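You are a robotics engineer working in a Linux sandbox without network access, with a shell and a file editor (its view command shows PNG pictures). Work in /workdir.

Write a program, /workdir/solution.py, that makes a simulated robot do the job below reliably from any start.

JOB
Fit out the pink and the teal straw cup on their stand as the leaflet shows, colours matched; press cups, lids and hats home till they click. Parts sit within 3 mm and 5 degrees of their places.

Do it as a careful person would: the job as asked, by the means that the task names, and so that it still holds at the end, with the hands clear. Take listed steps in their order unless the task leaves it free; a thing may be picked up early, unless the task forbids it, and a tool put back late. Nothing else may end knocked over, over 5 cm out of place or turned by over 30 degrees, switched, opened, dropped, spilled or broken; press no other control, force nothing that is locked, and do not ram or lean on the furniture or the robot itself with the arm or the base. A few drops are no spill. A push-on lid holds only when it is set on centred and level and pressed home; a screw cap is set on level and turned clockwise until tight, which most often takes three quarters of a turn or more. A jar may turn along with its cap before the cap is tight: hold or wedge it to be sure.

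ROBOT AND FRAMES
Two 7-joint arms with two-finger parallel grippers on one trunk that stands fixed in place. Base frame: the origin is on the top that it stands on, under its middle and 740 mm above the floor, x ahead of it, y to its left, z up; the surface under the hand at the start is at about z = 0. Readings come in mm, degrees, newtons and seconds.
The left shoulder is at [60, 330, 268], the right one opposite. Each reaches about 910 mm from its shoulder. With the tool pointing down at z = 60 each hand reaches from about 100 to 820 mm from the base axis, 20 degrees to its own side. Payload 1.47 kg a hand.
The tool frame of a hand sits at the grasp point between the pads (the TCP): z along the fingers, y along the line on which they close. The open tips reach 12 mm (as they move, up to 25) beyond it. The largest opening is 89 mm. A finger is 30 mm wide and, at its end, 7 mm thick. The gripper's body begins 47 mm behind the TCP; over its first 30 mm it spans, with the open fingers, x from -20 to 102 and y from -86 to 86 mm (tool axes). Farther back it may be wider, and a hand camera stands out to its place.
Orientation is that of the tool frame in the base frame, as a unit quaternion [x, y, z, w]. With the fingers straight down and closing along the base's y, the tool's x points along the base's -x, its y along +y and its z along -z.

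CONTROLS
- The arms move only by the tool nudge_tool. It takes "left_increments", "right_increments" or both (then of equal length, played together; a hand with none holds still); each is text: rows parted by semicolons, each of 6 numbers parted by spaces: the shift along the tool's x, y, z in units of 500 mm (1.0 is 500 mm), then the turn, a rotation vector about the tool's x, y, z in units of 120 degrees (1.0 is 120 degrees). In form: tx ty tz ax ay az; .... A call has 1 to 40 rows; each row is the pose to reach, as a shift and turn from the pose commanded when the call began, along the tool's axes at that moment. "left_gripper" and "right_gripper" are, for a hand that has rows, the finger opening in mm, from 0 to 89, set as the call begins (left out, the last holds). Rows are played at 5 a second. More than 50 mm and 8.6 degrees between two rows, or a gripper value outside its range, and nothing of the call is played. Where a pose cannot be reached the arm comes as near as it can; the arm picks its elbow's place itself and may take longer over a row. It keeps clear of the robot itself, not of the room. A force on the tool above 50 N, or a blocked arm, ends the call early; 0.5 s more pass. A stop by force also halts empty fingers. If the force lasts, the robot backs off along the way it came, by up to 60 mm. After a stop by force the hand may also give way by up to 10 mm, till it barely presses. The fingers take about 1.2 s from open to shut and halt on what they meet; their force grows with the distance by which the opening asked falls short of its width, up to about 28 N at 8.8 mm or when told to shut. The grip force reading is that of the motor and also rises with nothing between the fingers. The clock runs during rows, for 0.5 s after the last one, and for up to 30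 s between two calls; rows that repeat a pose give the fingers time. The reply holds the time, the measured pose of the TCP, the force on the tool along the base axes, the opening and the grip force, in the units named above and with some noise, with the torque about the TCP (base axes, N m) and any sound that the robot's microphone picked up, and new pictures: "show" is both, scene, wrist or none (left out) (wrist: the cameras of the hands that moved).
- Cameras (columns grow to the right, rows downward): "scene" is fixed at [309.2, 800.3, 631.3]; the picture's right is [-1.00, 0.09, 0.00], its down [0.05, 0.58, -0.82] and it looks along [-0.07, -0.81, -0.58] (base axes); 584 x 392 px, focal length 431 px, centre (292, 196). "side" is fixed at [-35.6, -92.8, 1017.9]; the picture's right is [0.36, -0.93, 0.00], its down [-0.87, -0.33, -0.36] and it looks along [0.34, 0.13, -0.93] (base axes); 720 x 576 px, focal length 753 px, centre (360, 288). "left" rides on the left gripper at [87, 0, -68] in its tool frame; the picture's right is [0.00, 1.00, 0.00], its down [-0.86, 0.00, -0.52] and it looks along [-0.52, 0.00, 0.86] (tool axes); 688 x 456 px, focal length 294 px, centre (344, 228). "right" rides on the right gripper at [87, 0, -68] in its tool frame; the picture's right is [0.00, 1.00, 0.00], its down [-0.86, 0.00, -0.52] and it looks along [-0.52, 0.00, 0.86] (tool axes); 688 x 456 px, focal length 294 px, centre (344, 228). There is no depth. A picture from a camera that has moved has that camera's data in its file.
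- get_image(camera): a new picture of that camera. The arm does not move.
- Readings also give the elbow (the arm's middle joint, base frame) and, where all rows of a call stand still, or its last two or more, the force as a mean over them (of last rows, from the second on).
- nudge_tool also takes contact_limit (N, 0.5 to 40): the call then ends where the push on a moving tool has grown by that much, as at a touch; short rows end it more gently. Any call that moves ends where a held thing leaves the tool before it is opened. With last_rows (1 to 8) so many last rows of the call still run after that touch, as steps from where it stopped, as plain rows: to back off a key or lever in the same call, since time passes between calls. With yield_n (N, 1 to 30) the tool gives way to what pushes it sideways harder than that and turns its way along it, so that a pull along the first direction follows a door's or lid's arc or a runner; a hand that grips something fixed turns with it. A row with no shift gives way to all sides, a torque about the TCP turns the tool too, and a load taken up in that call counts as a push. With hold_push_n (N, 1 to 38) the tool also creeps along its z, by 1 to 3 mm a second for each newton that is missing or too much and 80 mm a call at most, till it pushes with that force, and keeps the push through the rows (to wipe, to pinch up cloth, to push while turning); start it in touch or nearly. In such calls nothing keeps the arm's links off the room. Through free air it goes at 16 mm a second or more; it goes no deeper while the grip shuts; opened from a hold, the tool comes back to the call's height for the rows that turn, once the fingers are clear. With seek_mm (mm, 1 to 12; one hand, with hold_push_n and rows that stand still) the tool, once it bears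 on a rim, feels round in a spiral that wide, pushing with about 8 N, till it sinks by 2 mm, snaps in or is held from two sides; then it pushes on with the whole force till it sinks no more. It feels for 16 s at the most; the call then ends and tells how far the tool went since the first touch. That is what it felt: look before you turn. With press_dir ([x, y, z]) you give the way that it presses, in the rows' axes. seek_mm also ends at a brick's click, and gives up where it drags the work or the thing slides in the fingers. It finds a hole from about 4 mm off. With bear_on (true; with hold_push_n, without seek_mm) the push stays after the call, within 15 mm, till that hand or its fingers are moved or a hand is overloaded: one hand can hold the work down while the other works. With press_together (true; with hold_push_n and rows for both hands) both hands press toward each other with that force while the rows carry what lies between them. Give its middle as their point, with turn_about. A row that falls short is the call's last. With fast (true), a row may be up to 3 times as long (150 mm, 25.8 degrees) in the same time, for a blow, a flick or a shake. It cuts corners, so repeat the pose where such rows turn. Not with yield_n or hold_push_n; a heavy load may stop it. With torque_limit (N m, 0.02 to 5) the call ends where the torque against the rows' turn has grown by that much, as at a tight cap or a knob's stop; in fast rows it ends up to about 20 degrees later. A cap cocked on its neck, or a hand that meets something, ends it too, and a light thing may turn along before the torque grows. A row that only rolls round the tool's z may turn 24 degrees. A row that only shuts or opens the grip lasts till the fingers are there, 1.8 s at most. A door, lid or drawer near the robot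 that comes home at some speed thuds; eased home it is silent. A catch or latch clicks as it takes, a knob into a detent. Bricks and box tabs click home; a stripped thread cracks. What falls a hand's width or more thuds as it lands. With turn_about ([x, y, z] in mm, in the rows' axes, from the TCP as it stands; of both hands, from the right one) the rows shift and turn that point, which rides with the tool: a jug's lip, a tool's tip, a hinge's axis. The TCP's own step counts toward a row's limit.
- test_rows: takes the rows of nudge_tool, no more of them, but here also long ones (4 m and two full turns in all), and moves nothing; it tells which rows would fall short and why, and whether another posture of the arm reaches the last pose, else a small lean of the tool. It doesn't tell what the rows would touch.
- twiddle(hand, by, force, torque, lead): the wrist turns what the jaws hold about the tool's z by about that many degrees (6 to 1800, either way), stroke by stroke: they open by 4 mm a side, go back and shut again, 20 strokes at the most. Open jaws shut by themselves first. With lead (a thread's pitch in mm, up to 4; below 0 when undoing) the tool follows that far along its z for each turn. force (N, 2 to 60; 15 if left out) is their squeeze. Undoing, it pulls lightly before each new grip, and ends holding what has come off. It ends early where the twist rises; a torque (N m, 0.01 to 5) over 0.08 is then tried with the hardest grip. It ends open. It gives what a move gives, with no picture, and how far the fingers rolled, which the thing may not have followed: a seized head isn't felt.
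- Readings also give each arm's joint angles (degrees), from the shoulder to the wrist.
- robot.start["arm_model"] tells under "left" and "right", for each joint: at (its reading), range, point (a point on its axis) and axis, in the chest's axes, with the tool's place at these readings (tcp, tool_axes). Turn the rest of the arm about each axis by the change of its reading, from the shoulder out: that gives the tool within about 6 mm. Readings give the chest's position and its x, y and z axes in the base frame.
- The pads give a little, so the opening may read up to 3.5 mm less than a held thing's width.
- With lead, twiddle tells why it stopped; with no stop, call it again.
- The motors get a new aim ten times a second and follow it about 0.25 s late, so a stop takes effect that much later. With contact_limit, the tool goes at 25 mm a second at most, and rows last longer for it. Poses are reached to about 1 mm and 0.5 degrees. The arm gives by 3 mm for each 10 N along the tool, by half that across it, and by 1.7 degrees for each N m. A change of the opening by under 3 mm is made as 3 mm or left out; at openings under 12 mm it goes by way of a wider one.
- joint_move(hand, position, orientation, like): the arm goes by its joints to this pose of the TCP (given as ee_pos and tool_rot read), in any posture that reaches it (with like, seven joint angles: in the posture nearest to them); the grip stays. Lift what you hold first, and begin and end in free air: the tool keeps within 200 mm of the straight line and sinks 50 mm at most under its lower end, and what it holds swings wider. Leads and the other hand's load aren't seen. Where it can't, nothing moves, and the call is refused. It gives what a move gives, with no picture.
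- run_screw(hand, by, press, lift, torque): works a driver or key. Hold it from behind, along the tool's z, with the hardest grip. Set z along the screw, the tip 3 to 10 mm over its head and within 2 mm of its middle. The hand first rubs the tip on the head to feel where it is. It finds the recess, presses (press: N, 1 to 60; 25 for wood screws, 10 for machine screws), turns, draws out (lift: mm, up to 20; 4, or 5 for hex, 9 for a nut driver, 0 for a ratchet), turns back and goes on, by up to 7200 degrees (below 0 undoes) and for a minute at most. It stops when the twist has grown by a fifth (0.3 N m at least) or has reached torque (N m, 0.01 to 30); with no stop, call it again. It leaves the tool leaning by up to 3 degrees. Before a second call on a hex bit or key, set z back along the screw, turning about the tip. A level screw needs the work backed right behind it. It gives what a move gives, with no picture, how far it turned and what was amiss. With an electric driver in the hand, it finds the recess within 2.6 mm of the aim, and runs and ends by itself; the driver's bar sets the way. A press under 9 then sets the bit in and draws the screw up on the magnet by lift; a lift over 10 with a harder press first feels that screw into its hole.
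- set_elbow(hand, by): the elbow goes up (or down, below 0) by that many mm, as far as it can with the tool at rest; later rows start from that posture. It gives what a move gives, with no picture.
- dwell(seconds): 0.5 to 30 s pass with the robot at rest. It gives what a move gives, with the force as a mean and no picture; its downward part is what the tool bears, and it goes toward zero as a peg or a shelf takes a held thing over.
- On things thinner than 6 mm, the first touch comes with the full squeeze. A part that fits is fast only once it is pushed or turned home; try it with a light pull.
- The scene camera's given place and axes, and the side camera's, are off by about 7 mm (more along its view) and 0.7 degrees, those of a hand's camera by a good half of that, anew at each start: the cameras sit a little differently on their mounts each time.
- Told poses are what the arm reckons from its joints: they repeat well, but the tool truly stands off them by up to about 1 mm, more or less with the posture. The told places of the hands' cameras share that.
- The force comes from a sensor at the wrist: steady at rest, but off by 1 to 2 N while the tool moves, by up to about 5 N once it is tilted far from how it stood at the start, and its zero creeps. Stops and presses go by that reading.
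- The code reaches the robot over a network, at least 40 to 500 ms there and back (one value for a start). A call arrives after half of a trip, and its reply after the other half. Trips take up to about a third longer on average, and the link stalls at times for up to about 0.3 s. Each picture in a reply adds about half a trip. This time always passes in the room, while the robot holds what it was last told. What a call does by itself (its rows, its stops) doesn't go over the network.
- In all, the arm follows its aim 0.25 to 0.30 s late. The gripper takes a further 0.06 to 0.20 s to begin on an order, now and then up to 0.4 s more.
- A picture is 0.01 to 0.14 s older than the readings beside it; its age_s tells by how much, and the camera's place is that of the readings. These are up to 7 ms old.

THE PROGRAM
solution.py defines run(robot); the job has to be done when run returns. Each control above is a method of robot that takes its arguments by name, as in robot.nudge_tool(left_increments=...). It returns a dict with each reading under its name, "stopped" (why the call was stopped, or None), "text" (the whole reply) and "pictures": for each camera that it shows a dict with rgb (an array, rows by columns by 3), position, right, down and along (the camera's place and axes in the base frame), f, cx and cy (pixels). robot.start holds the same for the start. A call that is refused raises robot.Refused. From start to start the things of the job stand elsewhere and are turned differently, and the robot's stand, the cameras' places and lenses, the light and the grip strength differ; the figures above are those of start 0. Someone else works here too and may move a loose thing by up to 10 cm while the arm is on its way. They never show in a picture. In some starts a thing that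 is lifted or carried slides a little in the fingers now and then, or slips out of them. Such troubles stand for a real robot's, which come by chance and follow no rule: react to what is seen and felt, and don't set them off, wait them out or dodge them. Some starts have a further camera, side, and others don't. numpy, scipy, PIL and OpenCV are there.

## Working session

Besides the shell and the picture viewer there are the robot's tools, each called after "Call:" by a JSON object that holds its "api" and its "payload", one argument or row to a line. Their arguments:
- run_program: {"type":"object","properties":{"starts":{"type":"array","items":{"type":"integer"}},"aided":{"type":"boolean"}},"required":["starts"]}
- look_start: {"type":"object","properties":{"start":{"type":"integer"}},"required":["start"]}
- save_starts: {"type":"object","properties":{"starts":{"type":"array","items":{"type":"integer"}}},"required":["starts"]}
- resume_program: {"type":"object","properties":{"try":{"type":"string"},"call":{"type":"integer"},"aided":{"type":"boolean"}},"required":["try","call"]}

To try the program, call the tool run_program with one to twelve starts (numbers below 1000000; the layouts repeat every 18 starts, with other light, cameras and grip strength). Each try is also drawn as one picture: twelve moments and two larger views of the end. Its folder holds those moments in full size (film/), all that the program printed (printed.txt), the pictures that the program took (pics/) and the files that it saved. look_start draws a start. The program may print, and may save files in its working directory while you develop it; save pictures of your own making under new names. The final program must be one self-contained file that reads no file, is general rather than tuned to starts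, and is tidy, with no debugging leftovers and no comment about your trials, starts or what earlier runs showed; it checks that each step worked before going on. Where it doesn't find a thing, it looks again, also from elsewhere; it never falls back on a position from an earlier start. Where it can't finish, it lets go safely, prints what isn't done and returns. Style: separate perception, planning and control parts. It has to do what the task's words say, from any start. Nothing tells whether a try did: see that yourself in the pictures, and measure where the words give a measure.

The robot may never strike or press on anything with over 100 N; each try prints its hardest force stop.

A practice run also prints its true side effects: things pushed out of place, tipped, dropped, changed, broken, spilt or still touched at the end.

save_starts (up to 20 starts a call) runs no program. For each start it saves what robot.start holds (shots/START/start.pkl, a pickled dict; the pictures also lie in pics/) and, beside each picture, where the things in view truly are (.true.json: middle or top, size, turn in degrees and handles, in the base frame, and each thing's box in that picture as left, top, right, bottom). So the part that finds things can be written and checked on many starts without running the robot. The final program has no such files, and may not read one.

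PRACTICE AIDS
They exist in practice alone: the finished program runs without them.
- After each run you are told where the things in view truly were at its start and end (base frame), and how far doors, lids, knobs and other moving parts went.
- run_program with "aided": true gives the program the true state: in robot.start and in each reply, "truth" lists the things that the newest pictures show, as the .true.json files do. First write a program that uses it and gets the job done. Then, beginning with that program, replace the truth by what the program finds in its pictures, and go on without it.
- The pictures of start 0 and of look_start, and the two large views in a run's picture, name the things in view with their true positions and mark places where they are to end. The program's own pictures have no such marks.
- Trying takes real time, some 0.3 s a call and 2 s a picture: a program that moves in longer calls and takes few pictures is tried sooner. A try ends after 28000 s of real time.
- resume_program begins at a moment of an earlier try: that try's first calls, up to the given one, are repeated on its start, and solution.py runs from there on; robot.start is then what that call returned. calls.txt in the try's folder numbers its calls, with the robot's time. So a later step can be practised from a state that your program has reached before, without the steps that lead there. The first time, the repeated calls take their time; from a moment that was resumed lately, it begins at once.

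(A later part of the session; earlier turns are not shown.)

```bash
cd /workdir; cat rp.py; cat mkres.py; sed -n '/def deliveries/,/^def /p' src/55_grasps.py | head -50; grep -E "^#(11[0-9]) " runs/037_start383/replies.txt | grep joint_move | cut -c1-200
```

```text
"""job state from a run's view record"""
from dv import *
from fake import Fake
import re
def job_at(run,call):
    d,R=run_views(run); lay=int(d.split('start')[-1])%18
    job=Job(Fake(lay,M)); c=max(k for k in R if k<=call); r=R[c]
    W=job.world; W.things=[Thing(n,BOARDS[c] if n=='board' else LEAFLET if n=='leaflet' else KINDS[n].shape,p,c,g) for n,c,p,g in r['things']]
    W.safe_height=125; job.stand=W.named('stand')[0]
    W.right_wall=min(-485,min(t.pose[1,3] for t in W.things if t.name=='board')-300)
    job.stacks={}
    for col in COLOURS:
        seat=apply(job.stand.pose,[[SEAT_OFFSETS[col],0,0]])[0]; job.stacks[col]={'stand':job.stand}
        for k in PARTS:
            for t in W.named(k.name):
                if np.linalg.norm((t.pose[:3,3]-seat)[:2])<8 and t.grip is None: job.stacks[col][k.name]=t
    for line in open(d+'/replies.txt'):
        m=re.match(r"#(\d+) joint_move \{'hand': '(\w+)'.*\[([-\d., ]+)\]  \[",line)
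        if m and int(m[1])<=call:
            job.robot.q[m[2]]=np.radians(np.array(m[3].split(','),float))
    for w in job.workers.values(): w.arm.read(job.robot.reply()); w.arm.aim=w.arm.pose
    return job

def hold_state(run, call):
    """job with the holder at its pose in the first view at or after call, the helper as it was at call"""
    d,R=run_views(run); c=min(k for k in R if k>=call); job=job_at(run,call); r=R[c]
    job.world.things=[Thing(n,BOARDS[c] if n=='board' else LEAFLET if n=='leaflet' else KINDS[n].shape,p,c,g) for n,c,p,g in r['things']]
    W=job.world; job.stand=W.named('stand')[0]
    for col in COLOURS:
        seat=apply(job.stand.pose,[[SEAT_OFFSETS[col],0,0]])[0]; job.stacks[col]={'stand':job.stand}
        for k in PARTS:
            for t in W.named(k.name):
                if np.linalg.norm((t.pose[:3,3]-seat)[:2])<8 and t.grip is None: job.stacks[col][k.name]=t
    w=job.workers[r['side']]; a=w.arm; part=next(t for t in W.things if t.grip is not None)
    q=job.robot.q[a.side]
    for T in line_between(a.chain.tool(q)[0], r['tool'], 20.0): q=a.chain.solve(q[None],T[None],10)[0][0]
    job.robot.q[a.side]=q; a.load=part; w.pinch=KINDS[part.name].pinches[0]; job.robot.w[a.side]=w.pinch.width; a.opening=max(w.pinch.width-10,0)
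    a.read(job.robot.reply()); a.aim=a.pose
    col=min(COLOURS,key=lambda col:np.linalg.norm(apply(job.stand.pose,[[SEAT_OFFSETS[col],0,0]])[0][:2]-part.pose[:2,3]))
    return job,w,KINDS[part.name],col
"""mkres.py RUN DEVCALL [N steps]: writes xres.py, which carries on from that moment; prints the call for resume_program"""
from rp import *
import sys,base64
run,call=sys.argv[1],int(sys.argv[2]); nsteps=int(sys.argv[3]) if len(sys.argv)>3 else 99
d,R=run_views(run); job=job_at(run,call); lay=int(d.split('start')[-1])%18
st=pickle.load(open(f'shots/{lay}/start.pkl','rb'))
lens={r['side']:(r['error'],r['gains']) for c,r in R.items() if c<=call}
S=dict(model=st['arm_model'],chest=st['chest position'],lens=lens,wall=job.world.right_wall,things=[(t.name,t.colour,t.pose,t.grip) for t in job.world.things],
  stacks={c:{n:job.world.things.index(t) for n,t in s.items()} for c,s in job.stacks.items()},n=nsteps,call=call)
open('xres.py','w').write(f'''
def run(robot):
    import base64
    S = pickle.loads(base64.b64decode({base64.b64encode(pickle.dumps(S))!r}))
    robot = Recorder(robot); robot.start = {{**robot.dwell(seconds=0.5), 'arm_model': S['model'], 'chest position': S['chest']}}
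    job = Job(robot); W = job.world; W.safe_height = 125; W.right_wall = S['wall']
    W.things = [Thing(n, BOARDS[c] if n == 'board' else LEAFLET if n == 'leaflet' else KINDS[n].shape, p, c, g) for n, c, p, g in S['things']]
    job.stacks = {{c: {{n: W.things[i] for n, i in s.items()}} for c, s in S['stacks'].items()}}; job.stand = W.named('stand')[0]
    for side, w in job.workers.items():
        w.arm.lens = Lens(*S['lens'][side])
        for t in W.things:
            if t.grip is not None and np.linalg.norm((w.arm.pose @ t.grip - t.pose)[:3, 3]) < 60:
                w.arm.load = t; w.pinch = min(KINDS[t.name].pinches, key=lambda p: abs(p.width - w.arm.width)); w.arm.opening = max(w.pinch.width - 10, 0)
    def work():
        for kind, c in [(k, c) for k, c in product(PARTS, COLOURS) if k.name not in job.stacks[c]][:S['n']]: job.step(kind, c)
        job.clear_away()
    guarded(work)
''')
ref=sum(1 for l in open(d+'/dev.txt') if 'REFUSED' in l and int(l.split()[0][1:])<=call)
print('resume at',call-ref,{c:list(s) for c,s in job.stacks.items()})
    def deliveries(self, hold, least=1.0):
        """Yields ways down to over a goal with the part in this hold, the best first."""
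        hold = self.squared(hold)
        costs, postures = self.place_costs(hold[None], least)
        for goal in cheapest(costs[:, 0], 6):
            last = self.goals[goal] @ hold
            way = self.planner.way_down(
                postures[goal], [moved(last, Z * (self.entry + HOVER)), last], self.laden(hold))
            if way is not None:
                yield way

    def find_way(self, grasp):
        """Whether the arm can come to the part, lift it, and come down with it at a goal."""
        planner, tool, laden = self.planner, self.part.pose @ grasp.hold, self.laden(grasp.hold)
        grasp.way = planner.way_down(grasp.posture, [tool @ shift(z=-STAND_OFF), tool],
                                     laden_spheres(grasp.opening))
        if grasp.way is None:
            return False
        lift = line_between(tool, planner.above(tool, laden), 12.0)
        gaps = planner.hand_gaps(np.array([tool, *lift]), laden, (self.part,))
        return (gaps.min() > min(gaps[0], 0) - 2
                and planner.glide(grasp.way.last_posture, lift[-1]) is not None
                and any(self.deliveries(grasp.hold)))


def best_grasp(planners, shunned):
#113 joint_move {'hand': 'right'} 313.7 [304.3, -241.7, 177.8] [-0.1, -0.4, -0.2] [0.05, -0.02, 0.02] 71.6 0.1 [7.5, -38.3, 22.2, 157.0, -0.7, 63.9, -161.8]  []
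```

```bash
cd /workdir && ls && wc -l src/*.py && cat devlog.py
```

```text
a.txt
b.txt
ba.py
base.py
bl.py
bl2.py
boot0.pkl
boot1.pkl
bound.pkl
build.sh
dev.txt
dev_close.py
dev_collect.py
devlog.py
dims.py
drops.py
dv.py
e1.py
e2.py
ed.py
fake.py
felts.py
final.py
flips.py
geo0.py
mkres.py
mont.py
moves.py
o0.txt
o1.txt
ov.py
pics
pr.py
rect.py
refus.py
rp.py
runs
shots
slides.py
sol.py
sol_034.py
sol_old.py
sol_prev.py
solution.py
src
src_v1
src_v10
src_v2
src_v3
src_v4
src_v5
src_v6
src_v7
src_v8
src_v9
start0
t.py
t1.py
t183.py
t184.py
t196.py
t2.py
t205.py
t211.py
t361.py
t_kin.py
tboot.py
tboot2.py
tboot3.py
tcup.py
tdet.py
tdrop.py
tflip.py
tflip2.py
tflip3.py
tfoot.py
tfoot2.py
tl2.py
tl3.py
tl4.py
tlean.py
tlid.py
tline.py
tn2.py
tn3.py
tn4.py
tn5.py
tnear.py
tplan.py
tr.py
tr2.py
tsurvey.py
tw.py
tw2.py
tw3.py
tw4.py
twall.py
twall2.py
twatch.py
tyaw.py
tyaw2.py
v
x1.py
x2.py
x3.py
x4.py
xa.py
xdrop.py
xelb.py
xfoot.py
xp.py
xres.py
    19 src/00_head.py
   269 src/10_geometry.py
   132 src/20_parts.py
   152 src/25_robot.py
    56 src/30_world.py
   332 src/40_perception.py
   381 src/45_search.py
   220 src/47_tracking.py
   274 src/50_planning.py
   330 src/55_grasps.py
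   144 src/60_control.py
   224 src/70_work.py
   487 src/80_job.py
  3020 total


# ---- dev only
import pickle, time, re
_LOG = {'f': None, 'calls': 0, 'truth': None, 't0': time.process_time(), 'views': []}
def _fmt(a):
    if isinstance(a, Thing):
        return f"<{a.name}{COLOUR_NAMES.get(a.colour,'')[:1]} {a.middle.round(1).tolist()} t{degrees_between(a.pose[:3,2],Z):.1f} h{heading(a.pose):.0f}>"
    if isinstance(a, Fit): return f'[{a.support:.2f}/{a.count}]'
    if isinstance(a, np.ndarray): return str(a.round(2).tolist())
    return str(a)
def note(*a):
    if _LOG['f'] is None: _LOG['f'] = open('dev.txt', 'w')
    print(f"#{_LOG['calls']}", *map(_fmt, a), file=_LOG['f'], flush=True)
def _tw(a, b): return twist_between(a, b) * [1, 1, 1, 57.3, 57.3, 57.3]
def _true(thing):
    key = thing.name
    c = [t for t in _LOG['truth'] or [] if t['name'].split()[-1] == key]
    if not c: return ''
    t = min(c, key=lambda t: np.linalg.norm(t['centre'] - thing.middle))
    return f"true {t['centre']} t{t['tilt']} y{t['yaw']}"
def note_view(worker, view):
    _LOG['views'].append(dict(call=_LOG['calls'], side=worker.arm.side, tool=view.tool, error=view.lens.error, gains=view.lens.gains, screens=view.screens,
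        things=[(t.name, t.colour, t.pose, t.grip) for t in worker.world.things], truth=_LOG['truth']))
    pickle.dump(_LOG['views'], open('views.pkl', 'wb'))
def note_grasp(part, g, direct):
    t = part.pose @ g.hold
    note('=== GRASP', part, '' if direct else 'REGRASP', f'cost {g.cost:.1f} w{g.pinch.width} open{g.opening:.0f} lean {degrees_between(t[:3,2],-Z):.0f}/{degrees_between(g.hold[:3,2],-Z):.0f}', 'grip', inverse(g.hold)[:3, 3].round(1), f"cpu {time.process_time()-_LOG['t0']:.0f}")
def note_lineup(part, before, stack, fits):
    m = stack[KINDS[part.name].mate]; note('lineup', part, _true(part), *fits, m, _true(m))
def note_result(part, place, fits):
    note('result', part, _true(part), 'off', (inverse(place) @ part.pose)[:3, 3], *fits)
class Recorder:
    def __init__(s, robot): s.robot = robot; s.start = robot.start; s.Refused = robot.Refused; s.f = open('replies.txt', 'w')
    def __getattr__(s, name):
        def call(**k):
            try: r = getattr(s.robot, name)(**k)
            except s.Refused as e:
                _LOG['calls'] += 1; note('REFUSED', name, k.get('hand'), np.round(k.get('position', 0)), np.round(k.get('like', 0)), 'from', s.__dict__.get('last', {}).get(f"{k.get('hand')}_joint angles"), str(e)[:30]); raise
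            _LOG['calls'] += 1
            if 'left_joint angles' in r: s.last = r
            if r.get('truth') is not None: _LOG['truth'] = r['truth']
            args = {a: (f'{b.count(";")+1} rows to {[round(float(x)*m,1) for x,m in zip(b.split(";")[-1].split(),(500,)*3+(120,)*3)]}' if 'increments' in a else b) for a, b in k.items() if a not in ('orientation', 'like', 'position')}
            side = k.get('hand') or next((a.split('_')[0] for a in k if 'increments' in a), None) or s.__dict__.get('side'); s.side = side
            extra = [l for l in r['text'].split('\n') if not re.match(r'(time|left_|right_|chest|truth|head pan)', l)]
            print(f"#{_LOG['calls']}", name, args, *([r['time']] + [r[f'{side}_{n}'] for n in ('ee_pos', 'contact_force', 'ft_torque', 'gripper_width', 'grasp_force') + ('joint angles',)] if side and 'time' in r else []), 'STOP ' + r['stopped'] if r['stopped'] else '', extra if name != 'get_image' else '', file=s.f, flush=True)
            if 'leant' in r['text']: note('LEANT', extra); print('LEANT', _LOG['calls'], [l for l in extra if 'leant' in l])
            return r
        return call

def guarded(f):
    import traceback
    try: f()
    except Exception as e:
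        note(traceback.format_exc()); print('EXC', repr(e)[:150])
    note('END cpu', round(time.process_time()))
    return True
def note_trace():
    import traceback; note('FAILED', traceback.format_exc())
```

```bash
cd /workdir && cat src/50_planning.py
```

```text
# =====================================================================================
# Planning
# =====================================================================================

SWIVELS = (0, 30, 60, -30)
DETOURS = np.array([(0, 0, 50), (0, 0, 110), (0, 0, 180), (-70, 0, 10), (-70, 0, 60), (80, 0, 60)])
RISKY = 20.0   # The cost of what will most likely fail.
JOINT_WEIGHTS = np.array([1.0, 1.0, 0.8, 0.8, 0.5, 0.5, 0.3])


class NoWay(Exception):
    """No safe motion was found for what was asked."""


@dataclass
class Way:
    """A posture up in free air, the tool pose straight under it, and the posture at the end."""
    posture: np.ndarray
    tool: np.ndarray
    last_posture: np.ndarray


def cheapest(costs, most):
    """The indices of the least of the finite costs, in their order."""
    return np.argsort(costs)[:min(most, np.isfinite(costs).sum())]


def laden_spheres(opening, load=None):
    """Spheres round a hand and what it holds, in the tool frame."""
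    spheres = hand_spheres(opening)
    spheres[-len(PALM_SPHERES):, 3] += 4
    if load is None:
        return spheres
    points = apply(load.grip, load.shape.surface(6.0))
    return np.vstack([spheres, np.c_[points, np.zeros(len(points))]])


def lowest(tools, spheres):
    return (apply(tools, spheres[:, :3])[..., 2] - spheres[:, 3]).min(-1)


def camera_tool(eye, target, roll):
    """The tool pose that puts the hand's camera at the eye, looking at the target."""
    along = unit(np.subtract(target, eye))
    right = np.cross(along, Z) if along[2] > -0.9 else -Y + along * along[1]
    right = unit(right)
    camera = pose_of(np.array([right, np.cross(along, right), along]).T, eye)
    return camera @ turn(Z, roll) @ inverse(CAMERA_MOUNT)


class Planner:
    """Finds postures and routes that keep one arm, its hand and its load clear.
    It reckons with the given opening of the fingers, else with the present one."""

    def __init__(self, world, arm, other, opening=None):
        self.world, self.arm, self.other, self.opening = world, arm, other, opening
        self.random = np.random.default_rng(0)

    def hand_gaps(self, tools, spheres, skip=()):
        """The least distance from spheres in the tool frame to the things, for each tool pose."""
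        return self.world.gaps(apply(tools, spheres[:, :3]), spheres[:, 3], skip).min(-1)

    def arm_gaps(self, postures):
        """The least distance from the arm to the things, the room and the rest of the robot."""
        chain = self.arm.chain
        links = chain.links(postures)
        centres, radii = chain.sphere_centres(links), chain.spheres[:, 3]
        free = chain.owners >= 1
        gaps = self.world.gaps(centres[:, free], radii[free]).min(1)
        hand = coarse_hand(self.opening or self.arm.opening)
        centres = np.hstack([centres, apply(links[:, 7] @ chain.rest_tool, hand[:, :3])])
        radii, owners = np.r_[radii, hand[:, 3]], np.r_[chain.owners, np.full(len(hand), 7)]

        def least(moving, others, other_radii):
            apart = centres[:, moving, None] - others[..., None, :, :]
            apart = np.sqrt(np.einsum('...i,...i', apart, apart))
            return (apart - radii[moving, None] - other_radii).min((1, 2))

        fixed = np.vstack([MAST_SPHERES, self.other.room()])
        trunk, forearm = owners <= 3, owners == 4
        return np.min([gaps, least(owners >= 3, fixed[:, :3], fixed[:, 3]) - 10,
                       least(owners >= 5, centres[:, trunk], radii[trunk]),
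                       least(owners >= 7, centres[:, forearm], radii[forearm])], axis=0)

    def posture_options(self, tools):
        """Postures for each tool pose, and their costs, infinite for those that will not do."""
        options, valid = self.arm.chain.solutions(tools, SWIVELS)
        costs = np.full(valid.shape, np.inf)
        if valid.any():
            found = options[valid]
            gaps = self.arm_gaps(found)
            room = np.degrees(self.arm.chain.joint_room(found))
            wrist_not_bent_down = np.exp(-(np.degrees(found[:, 5]).clip(0) / 16) ** 2)
            cost = (6 * np.exp(-gaps / 15) + 6 * np.exp(-room / 8) + 3 * wrist_not_bent_down
                    + 0.3 * np.abs(found - self.arm.posture) @ JOINT_WEIGHTS
                    + 0.4 * np.abs(found[:, 4]))
            costs[valid] = np.where(gaps > 12, cost, np.inf)
        return options, costs

    def postures(self, tools):
        """The best posture for each tool pose, and its cost, infinite where there is none."""
        options, costs = self.posture_options(tools)
        rows, best = np.arange(len(tools)), costs.argmin(1)
        return options[rows, best], costs[rows, best] + RISKY * self.crowding(tools)

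    def from_foot(self, points):
        """The level offsets of points from the foot of the arm."""
        return (points - self.arm.chain.points[0]) * [1, 1, 0]

    def crowding(self, tools, opening=None):
        """How likely the robot is to refuse its hand this near to the foot of the arm."""
        hand = hand_spheres(opening or self.opening or self.arm.opening)
        foot = FOOT_SPHERES[:, :3] + self.arm.chain.points[0] * [1, 1, 0]
        apart = np.linalg.norm(apply(tools, hand[:, :3])[:, :, None] - foot, axis=-1)
        return ramp((apart - hand[:, 3:] - FOOT_SPHERES[:, 3]).min((1, 2)), 9, -6)

    def glide(self, posture, *tools):
        """The posture after straight tool moves through these poses, or None if unsafe."""
        chain, passed = self.arm.chain, [posture]
        for goal in tools:
            for tool in line_between(chain.tool(passed[-1])[0], goal, 25.0):
                reached, miss = chain.solve(passed[-1][None], tool[None], 6)
                if miss[0] > 0.5 or np.abs(reached[0] - passed[-1]).max() > np.radians(22):
                    return None
                passed.append(reached[0])
        passed = np.array(passed)
        if chain.joint_room(passed).min() < np.radians(3) or self.arm_gaps(passed).min() < 6:
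            return None
        return passed[-1]

    def above(self, tool, spheres):
        """The pose over this one at which the hand may travel."""
        rise = max(0.0, self.world.safe_height + 25 - lowest(tool, spheres))
        return moved(tool, Z * rise)

    def way_down(self, posture, tools, spheres):
        """The way from the travelling height through these tool poses, or None. It ends in the
        given posture if that can be reached so, else it starts in the best one that will do."""
        top = self.above(tools[0], spheres)
        gaps = self.hand_gaps(np.linspace(tools[0], top, 9), spheres)
        if gaps.min() < min(gaps[0] - 1, 8):
            return None
        high = self.glide(posture, *tools[-2::-1], top)
        if high is not None:
            return Way(high, tools[0], posture)
        (options,), (costs,) = self.posture_options(top[None])
        distinct = np.unique(costs.round(2), return_index=True)[1]
        for high in options[distinct[cheapest(costs[distinct], 6)]]:
            posture = self.glide(high, *tools)
            if posture is not None:
                return Way(high, tools[0], posture)
        return None

    def viewpoints(self, tools, costs):
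        """Yields ways to the best of these tool poses, first those that are easy to get to."""
        spheres = laden_spheres(self.arm.opening, self.arm.load)
        costs = np.where(self.hand_gaps(tools, spheres) > 20, costs, np.inf)
        order, hard = cheapest(costs, 360), []
        for first in range(0, len(order), 60):
            batch = order[first:first + 60]
            postures, efforts = self.postures(tools[batch])
            folded_up = ramp(np.degrees(postures[:, 3]), 160, 175)
            totals = (efforts + costs[batch] + RISKY * folded_up
                      + 0.4 * np.abs(postures - self.arm.posture) @ JOINT_WEIGHTS)
            for best in cheapest(totals, 6):
                way = self.way_down(postures[best], [tools[batch[best]]], spheres)
                if way is not None and self.route(way.posture, spreads=(0,)):
                    yield way
                elif way is not None:
                    hard.append(way)
        yield from hard

    def overhead(self, eye, target):
        rolls = np.arange(-60, 61, 15)
        nearby = [(0, 0, 0), (-25, 0, 0), (25, 0, 0), (0, -30, 0), (0, 30, 0), (0, 0, 40)]
        tools = np.vstack([camera_tool(np.add(eye, off), target, 180 + rolls) for off in nearby])
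        return self.viewpoints(tools, np.add.outer(np.linalg.norm(nearby, axis=1) / 15,
                                                  np.abs(rolls) / 50).ravel())

    def sidelong(self, target, other_eye, skip):
        """Ways to look from the side at a point and at what the other hand holds there,
        unlike the view from the other eye."""
        azimuths, rises, distances = np.array(list(product(
            np.radians(np.arange(0, 360, 15)), np.radians([22, 34, 48]), (200, 245, 300)))).T
        ways = np.c_[np.cos(rises) * np.cos(azimuths), np.cos(rises) * np.sin(azimuths),
                     np.sin(rises)]
        sights = target + ways[:, None] * np.arange(45, 200, 12)[:, None]
        robot = self.other.spheres()
        gaps = np.minimum(self.world.gaps(sights, skip=skip).min(1),
                          (np.linalg.norm(sights[:, :, None] - robot[:, :3], axis=-1)
                           - robot[:, 3]).min((1, 2)))
        costs = 6 * np.exp(-np.maximum(gaps, -10) / 10) + (distances - 200) / 50 + rises
        other_way = unit(other_eye - target)
        costs += 3 * (ways @ other_way) ** 4 + 3 * (unit(ways[:, :2]) @ unit(other_way[:2])) ** 4
        costs += 1.5 * (1 - ways[:, 1] * np.sign(self.arm.chain.points[0, 1]))
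        eyes, load = target + ways * distances[:, None], self.other.load
        if load is not None:
            points = apply(load.pose, self.random.choice(load.shape.edges.point, 60))
            costs += [9 * screened(points, eye, robot).mean() ** 2 for eye in eyes]
        rolls = np.array([0, 180, 135, 225, 90, 270])
        tools = np.vstack([camera_tool(eye, target, rolls) for eye in eyes])
        return self.viewpoints(tools, np.add.outer(costs, [0, 0, 0.3, 0.3, 0.5, 0.5]).ravel())

    def gaps(self, postures):
        tools = self.arm.chain.tool(postures)
        spheres = laden_spheres(self.arm.opening, self.arm.load)
        return np.min([self.arm_gaps(postures), self.hand_gaps(tools, spheres),
                       lowest(tools, spheres) - self.world.safe_height], axis=0)

    def route(self, goal, spreads=(0, 10, 18, 28, 40)):
        """Postures to pass through, by joint moves, from the present one to the goal; none if
        there is no clear route. Detours are drawn at random, with these spreads in degrees."""
        chain, ends = self.arm.chain, np.array([self.arm.posture, goal])
        end_gaps = self.gaps(ends)
        nodes, needs = list(ends), list(np.minimum(end_gaps - 2, 20))
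        direct = np.linspace(*ends, 3)
        offered = np.vstack([chain.solve(direct, moved(chain.tool(direct), detour), 12)[0]
                             for detour in DETOURS])
        seeds, blocked, free = offered, set(), set()
        for spread in spreads:
            if spread:
                first, second = seeds[self.random.integers(len(seeds), size=(2, 90))]
                offered = (first + self.random.random((90, 1)) * (second - first)
                           + np.radians(spread) * self.random.normal(size=(90, 7)))
            usable = (chain.joint_room(offered) > np.radians(4)) & (self.gaps(offered) > 20)
            nodes += list(offered[usable][:25])
            needs += [18.0] * (len(nodes) - len(needs))
            path = self.search(np.array(nodes), needs, blocked, free)
            if path is not None:
                return [stop for a, b in zip(path, path[1:]) for stop in self.split(a, b)]
        return []

    def search(self, nodes, needs, blocked, free):
        """The shortest clear path from node 0 to node 1; edges are checked when wanted."""
        lengths = np.linalg.norm((nodes[:, None] - nodes) * JOINT_WEIGHTS, axis=-1) + 0.25
        for _ in range(60):
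            for a, b in blocked:
                lengths[a, b] = lengths[b, a] = np.inf
            before = csgraph.dijkstra(lengths, indices=1, return_predecessors=True)[1]
            if before[0] < 0:
                return None
            path = [0]
            while path[-1] != 1:
                path.append(before[path[-1]])
            for a, b in zip(path, path[1:]):
                if (a, b) not in free and not self.edge_clear(nodes[[a, b]], needs[a], needs[b]):
                    blocked.add((a, b))
                    break
                free.add((a, b))
            else:
                return nodes[path]
        return None

    def edge_clear(self, ends, need_first, need_last):
        count = int(np.abs(ends[1] - ends[0]) @ (600, 600, 450, 450, 280, 280, 130) / 16) + 3
        travel = np.linspace(0, 1, count)
        needs = np.min([need_first + 0.6 * np.arange(count), np.full(count, 18.0),
                        need_last + 0.6 * np.arange(count)[::-1]], axis=0)
        postures = ends[0] + travel[:, None] * (ends[1] - ends[0])
        coarse = slice(2, None, 5)
        return ((self.gaps(postures[coarse]) >= needs[coarse]).all()
                and (self.gaps(postures) >= needs).all())

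    def split(self, start, end):
        """Cuts a joint move into pieces over which the tool stays near a straight line."""
        places = self.arm.chain.tool(np.linspace(start, end, 9))[:, :3, 3]
        bulge = np.linalg.norm(places - np.linspace(places[0], places[-1], 9), axis=1).max()
        sink = min(places[0, 2], places[-1, 2]) - places[:, 2].min()
        if bulge < 120 and sink < 30:
            return [end]
        middle = (start + end) / 2
        return self.split(start, middle) + self.split(middle, end)
```

```bash
cd /workdir && cat src/60_control.py
```

```text
# =====================================================================================
# Control
# =====================================================================================

OUT_OF_REACH = 'out of reach'


class Mishap(Exception):
    """Something did not go as planned; the step is to be looked at and tried again."""


class Microphone:
    """clicked tells whether a click has been heard since it was last set back."""
    clicked = False

    def listen(self, reply):
        self.clicked |= any(line.startswith('heard') and ('snap' in line or 'click' in line)
                            for line in reply['text'].splitlines())
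        return reply


class Arm:
    """One arm with its hand and its camera. aim is the commanded pose, pose the measured."""

    def __init__(self, robot, side, microphone):
        self.robot, self.side, self.microphone = robot, side, microphone
        self.chain = Chain(robot.start['arm_model'][side], robot.start['chest position'], side)
        self.lens, self.load = Lens(), None
        self.stroke = (0.0,)    # The shifts along z for which room is to be kept.
        self.read(robot.start)
        self.aim, self.opening = self.pose, self.width

    def read(self, reply):
        def value(name):
            return np.array(reply[f'{self.side}_{name}'], float)

        self.pose = pose_of(Rotation.from_quat(value('tool_rot')).as_matrix(), value('ee_pos'))
        self.posture = np.radians(value('joint angles'))
        self.force, self.width = value('contact_force'), float(value('gripper_width'))
        if 'commanded pose is now the measured one' in reply['text']:
            self.aim = self.pose
        if self.load is not None:
            self.load.pose = self.pose @ self.load.grip
        return self.microphone.listen(reply)

    def link_spheres(self):
        centres = self.chain.sphere_centres(self.chain.links(self.posture))[0]
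        return np.c_[centres, self.chain.spheres[:, 3]]

    def spheres(self):
        return np.vstack([self.link_spheres(), carried(self.pose, hand_spheres(self.width))])

    def room(self):
        """Spheres that the other arm has to keep clear of."""
        hand = coarse_hand(self.opening)
        if self.load is not None:
            hand = np.vstack([hand, (*apply(self.load.grip, [self.load.shape.middle])[0], 40)])
        links = self.link_spheres()
        moving = np.vstack([links[self.chain.owners >= 5], carried(self.pose, hand)])
        return np.vstack([links] + [carried(shift(z=rise), moving) for rise in self.stroke])

    def rows(self, poses):
        """Tool poses, written as a nudge takes them."""
        steps = inverse(self.aim) @ np.array(poses)
        rows = np.c_[steps[:, :3, 3] / 500,
                     Rotation.from_matrix(steps[:, :3, :3]).as_rotvec(degrees=True) / 120]
        return {f'{self.side}_increments': ';'.join(
            ' '.join(f'{number:.6f}' for number in row) for row in rows)}

    def play(self, poses, opening=None, **options):
        """One nudge through the given tool poses; why it ended early, or None."""
        if opening is not None:
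            options[f'{self.side}_gripper'] = self.opening = float(opening)
        reply = self.robot.nudge_tool(**self.rows(poses), **options)
        path, self.aim = [self.aim, *poses], poses[-1]
        self.read(reply)
        if 'as far along as the tool got' in reply['text']:
            self.aim = nearest_on(path, self.pose)
        if OUT_OF_REACH in reply['text']:
            self.aim = self.pose
            return reply['stopped'] or OUT_OF_REACH
        return reply['stopped']

    def move(self, goal, step, **options):
        """A straight move; why it ended early, or None. Empty fingers that come away from
        something which they touched go on."""
        for _ in range(12):
            poses = line_between(self.aim, goal, step)
            stopped = self.play(poses[:40], **options)
            if stopped and 'left the tool' in stopped:
                if self.load is not None:
                    raise Mishap(f'the {self.load.name} slipped out of the fingers')
            elif stopped or len(poses) <= 40:
                return stopped
        raise Mishap(f'the {self.side} arm does not get on')

    def glide(self, goal, step=30.0):
        """A straight move through free air."""
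        stopped = self.move(goal, step)
        if stopped:
            raise Mishap(f'the {self.side} arm was stopped: {stopped}')

    def feel(self, goal, limit, step=5.0):
        """A slow straight move that ends at a touch; whether it did."""
        return bool(self.move(goal, step, contact_limit=limit))

    def swing(self, posture, halvings=2):
        """A joint move to a posture; whether it got there. One that is refused is tried in
        halves."""
        tool = self.chain.tool(posture)[0]
        try:
            reply = self.robot.joint_move(
                hand=self.side, position=tool[:3, 3].tolist(),
                orientation=Rotation.from_matrix(tool[:3, :3]).as_quat().tolist(),
                like=np.degrees(posture).tolist())
        except self.robot.Refused:
            return (halvings > 0 and self.swing((self.posture + posture) / 2, halvings - 1)
                    and self.swing(posture, halvings - 1))
        self.aim = tool
        if self.read(reply)['stopped']:
            raise Mishap(f'the {self.side} arm was stopped: {reply["stopped"]}')
        return True

    def can_follow(self, poses):
        """Whether the robot reckons that it can lead the tool straight through these poses."""
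        return 'short' not in self.robot.test_rows(**self.rows(poses))['text']

    def set_fingers(self, opening):
        self.play([self.aim] * 2, opening)

    def wait(self, seconds=0.5):
        return self.read(self.robot.dwell(seconds=seconds))

    def view(self, picture, other):
        screens = np.vstack([carried(self.pose, finger_spheres(self.width)), other.spheres()])
        return View(picture, self.lens, self.pose, screens)

    def look(self, other):
        """Lets the arms come to rest and takes a picture with this hand's camera."""
        other.read(self.wait())
        reply = self.microphone.listen(self.robot.get_image(camera=self.side))
        return self.view(reply['pictures'][self.side], other)
```

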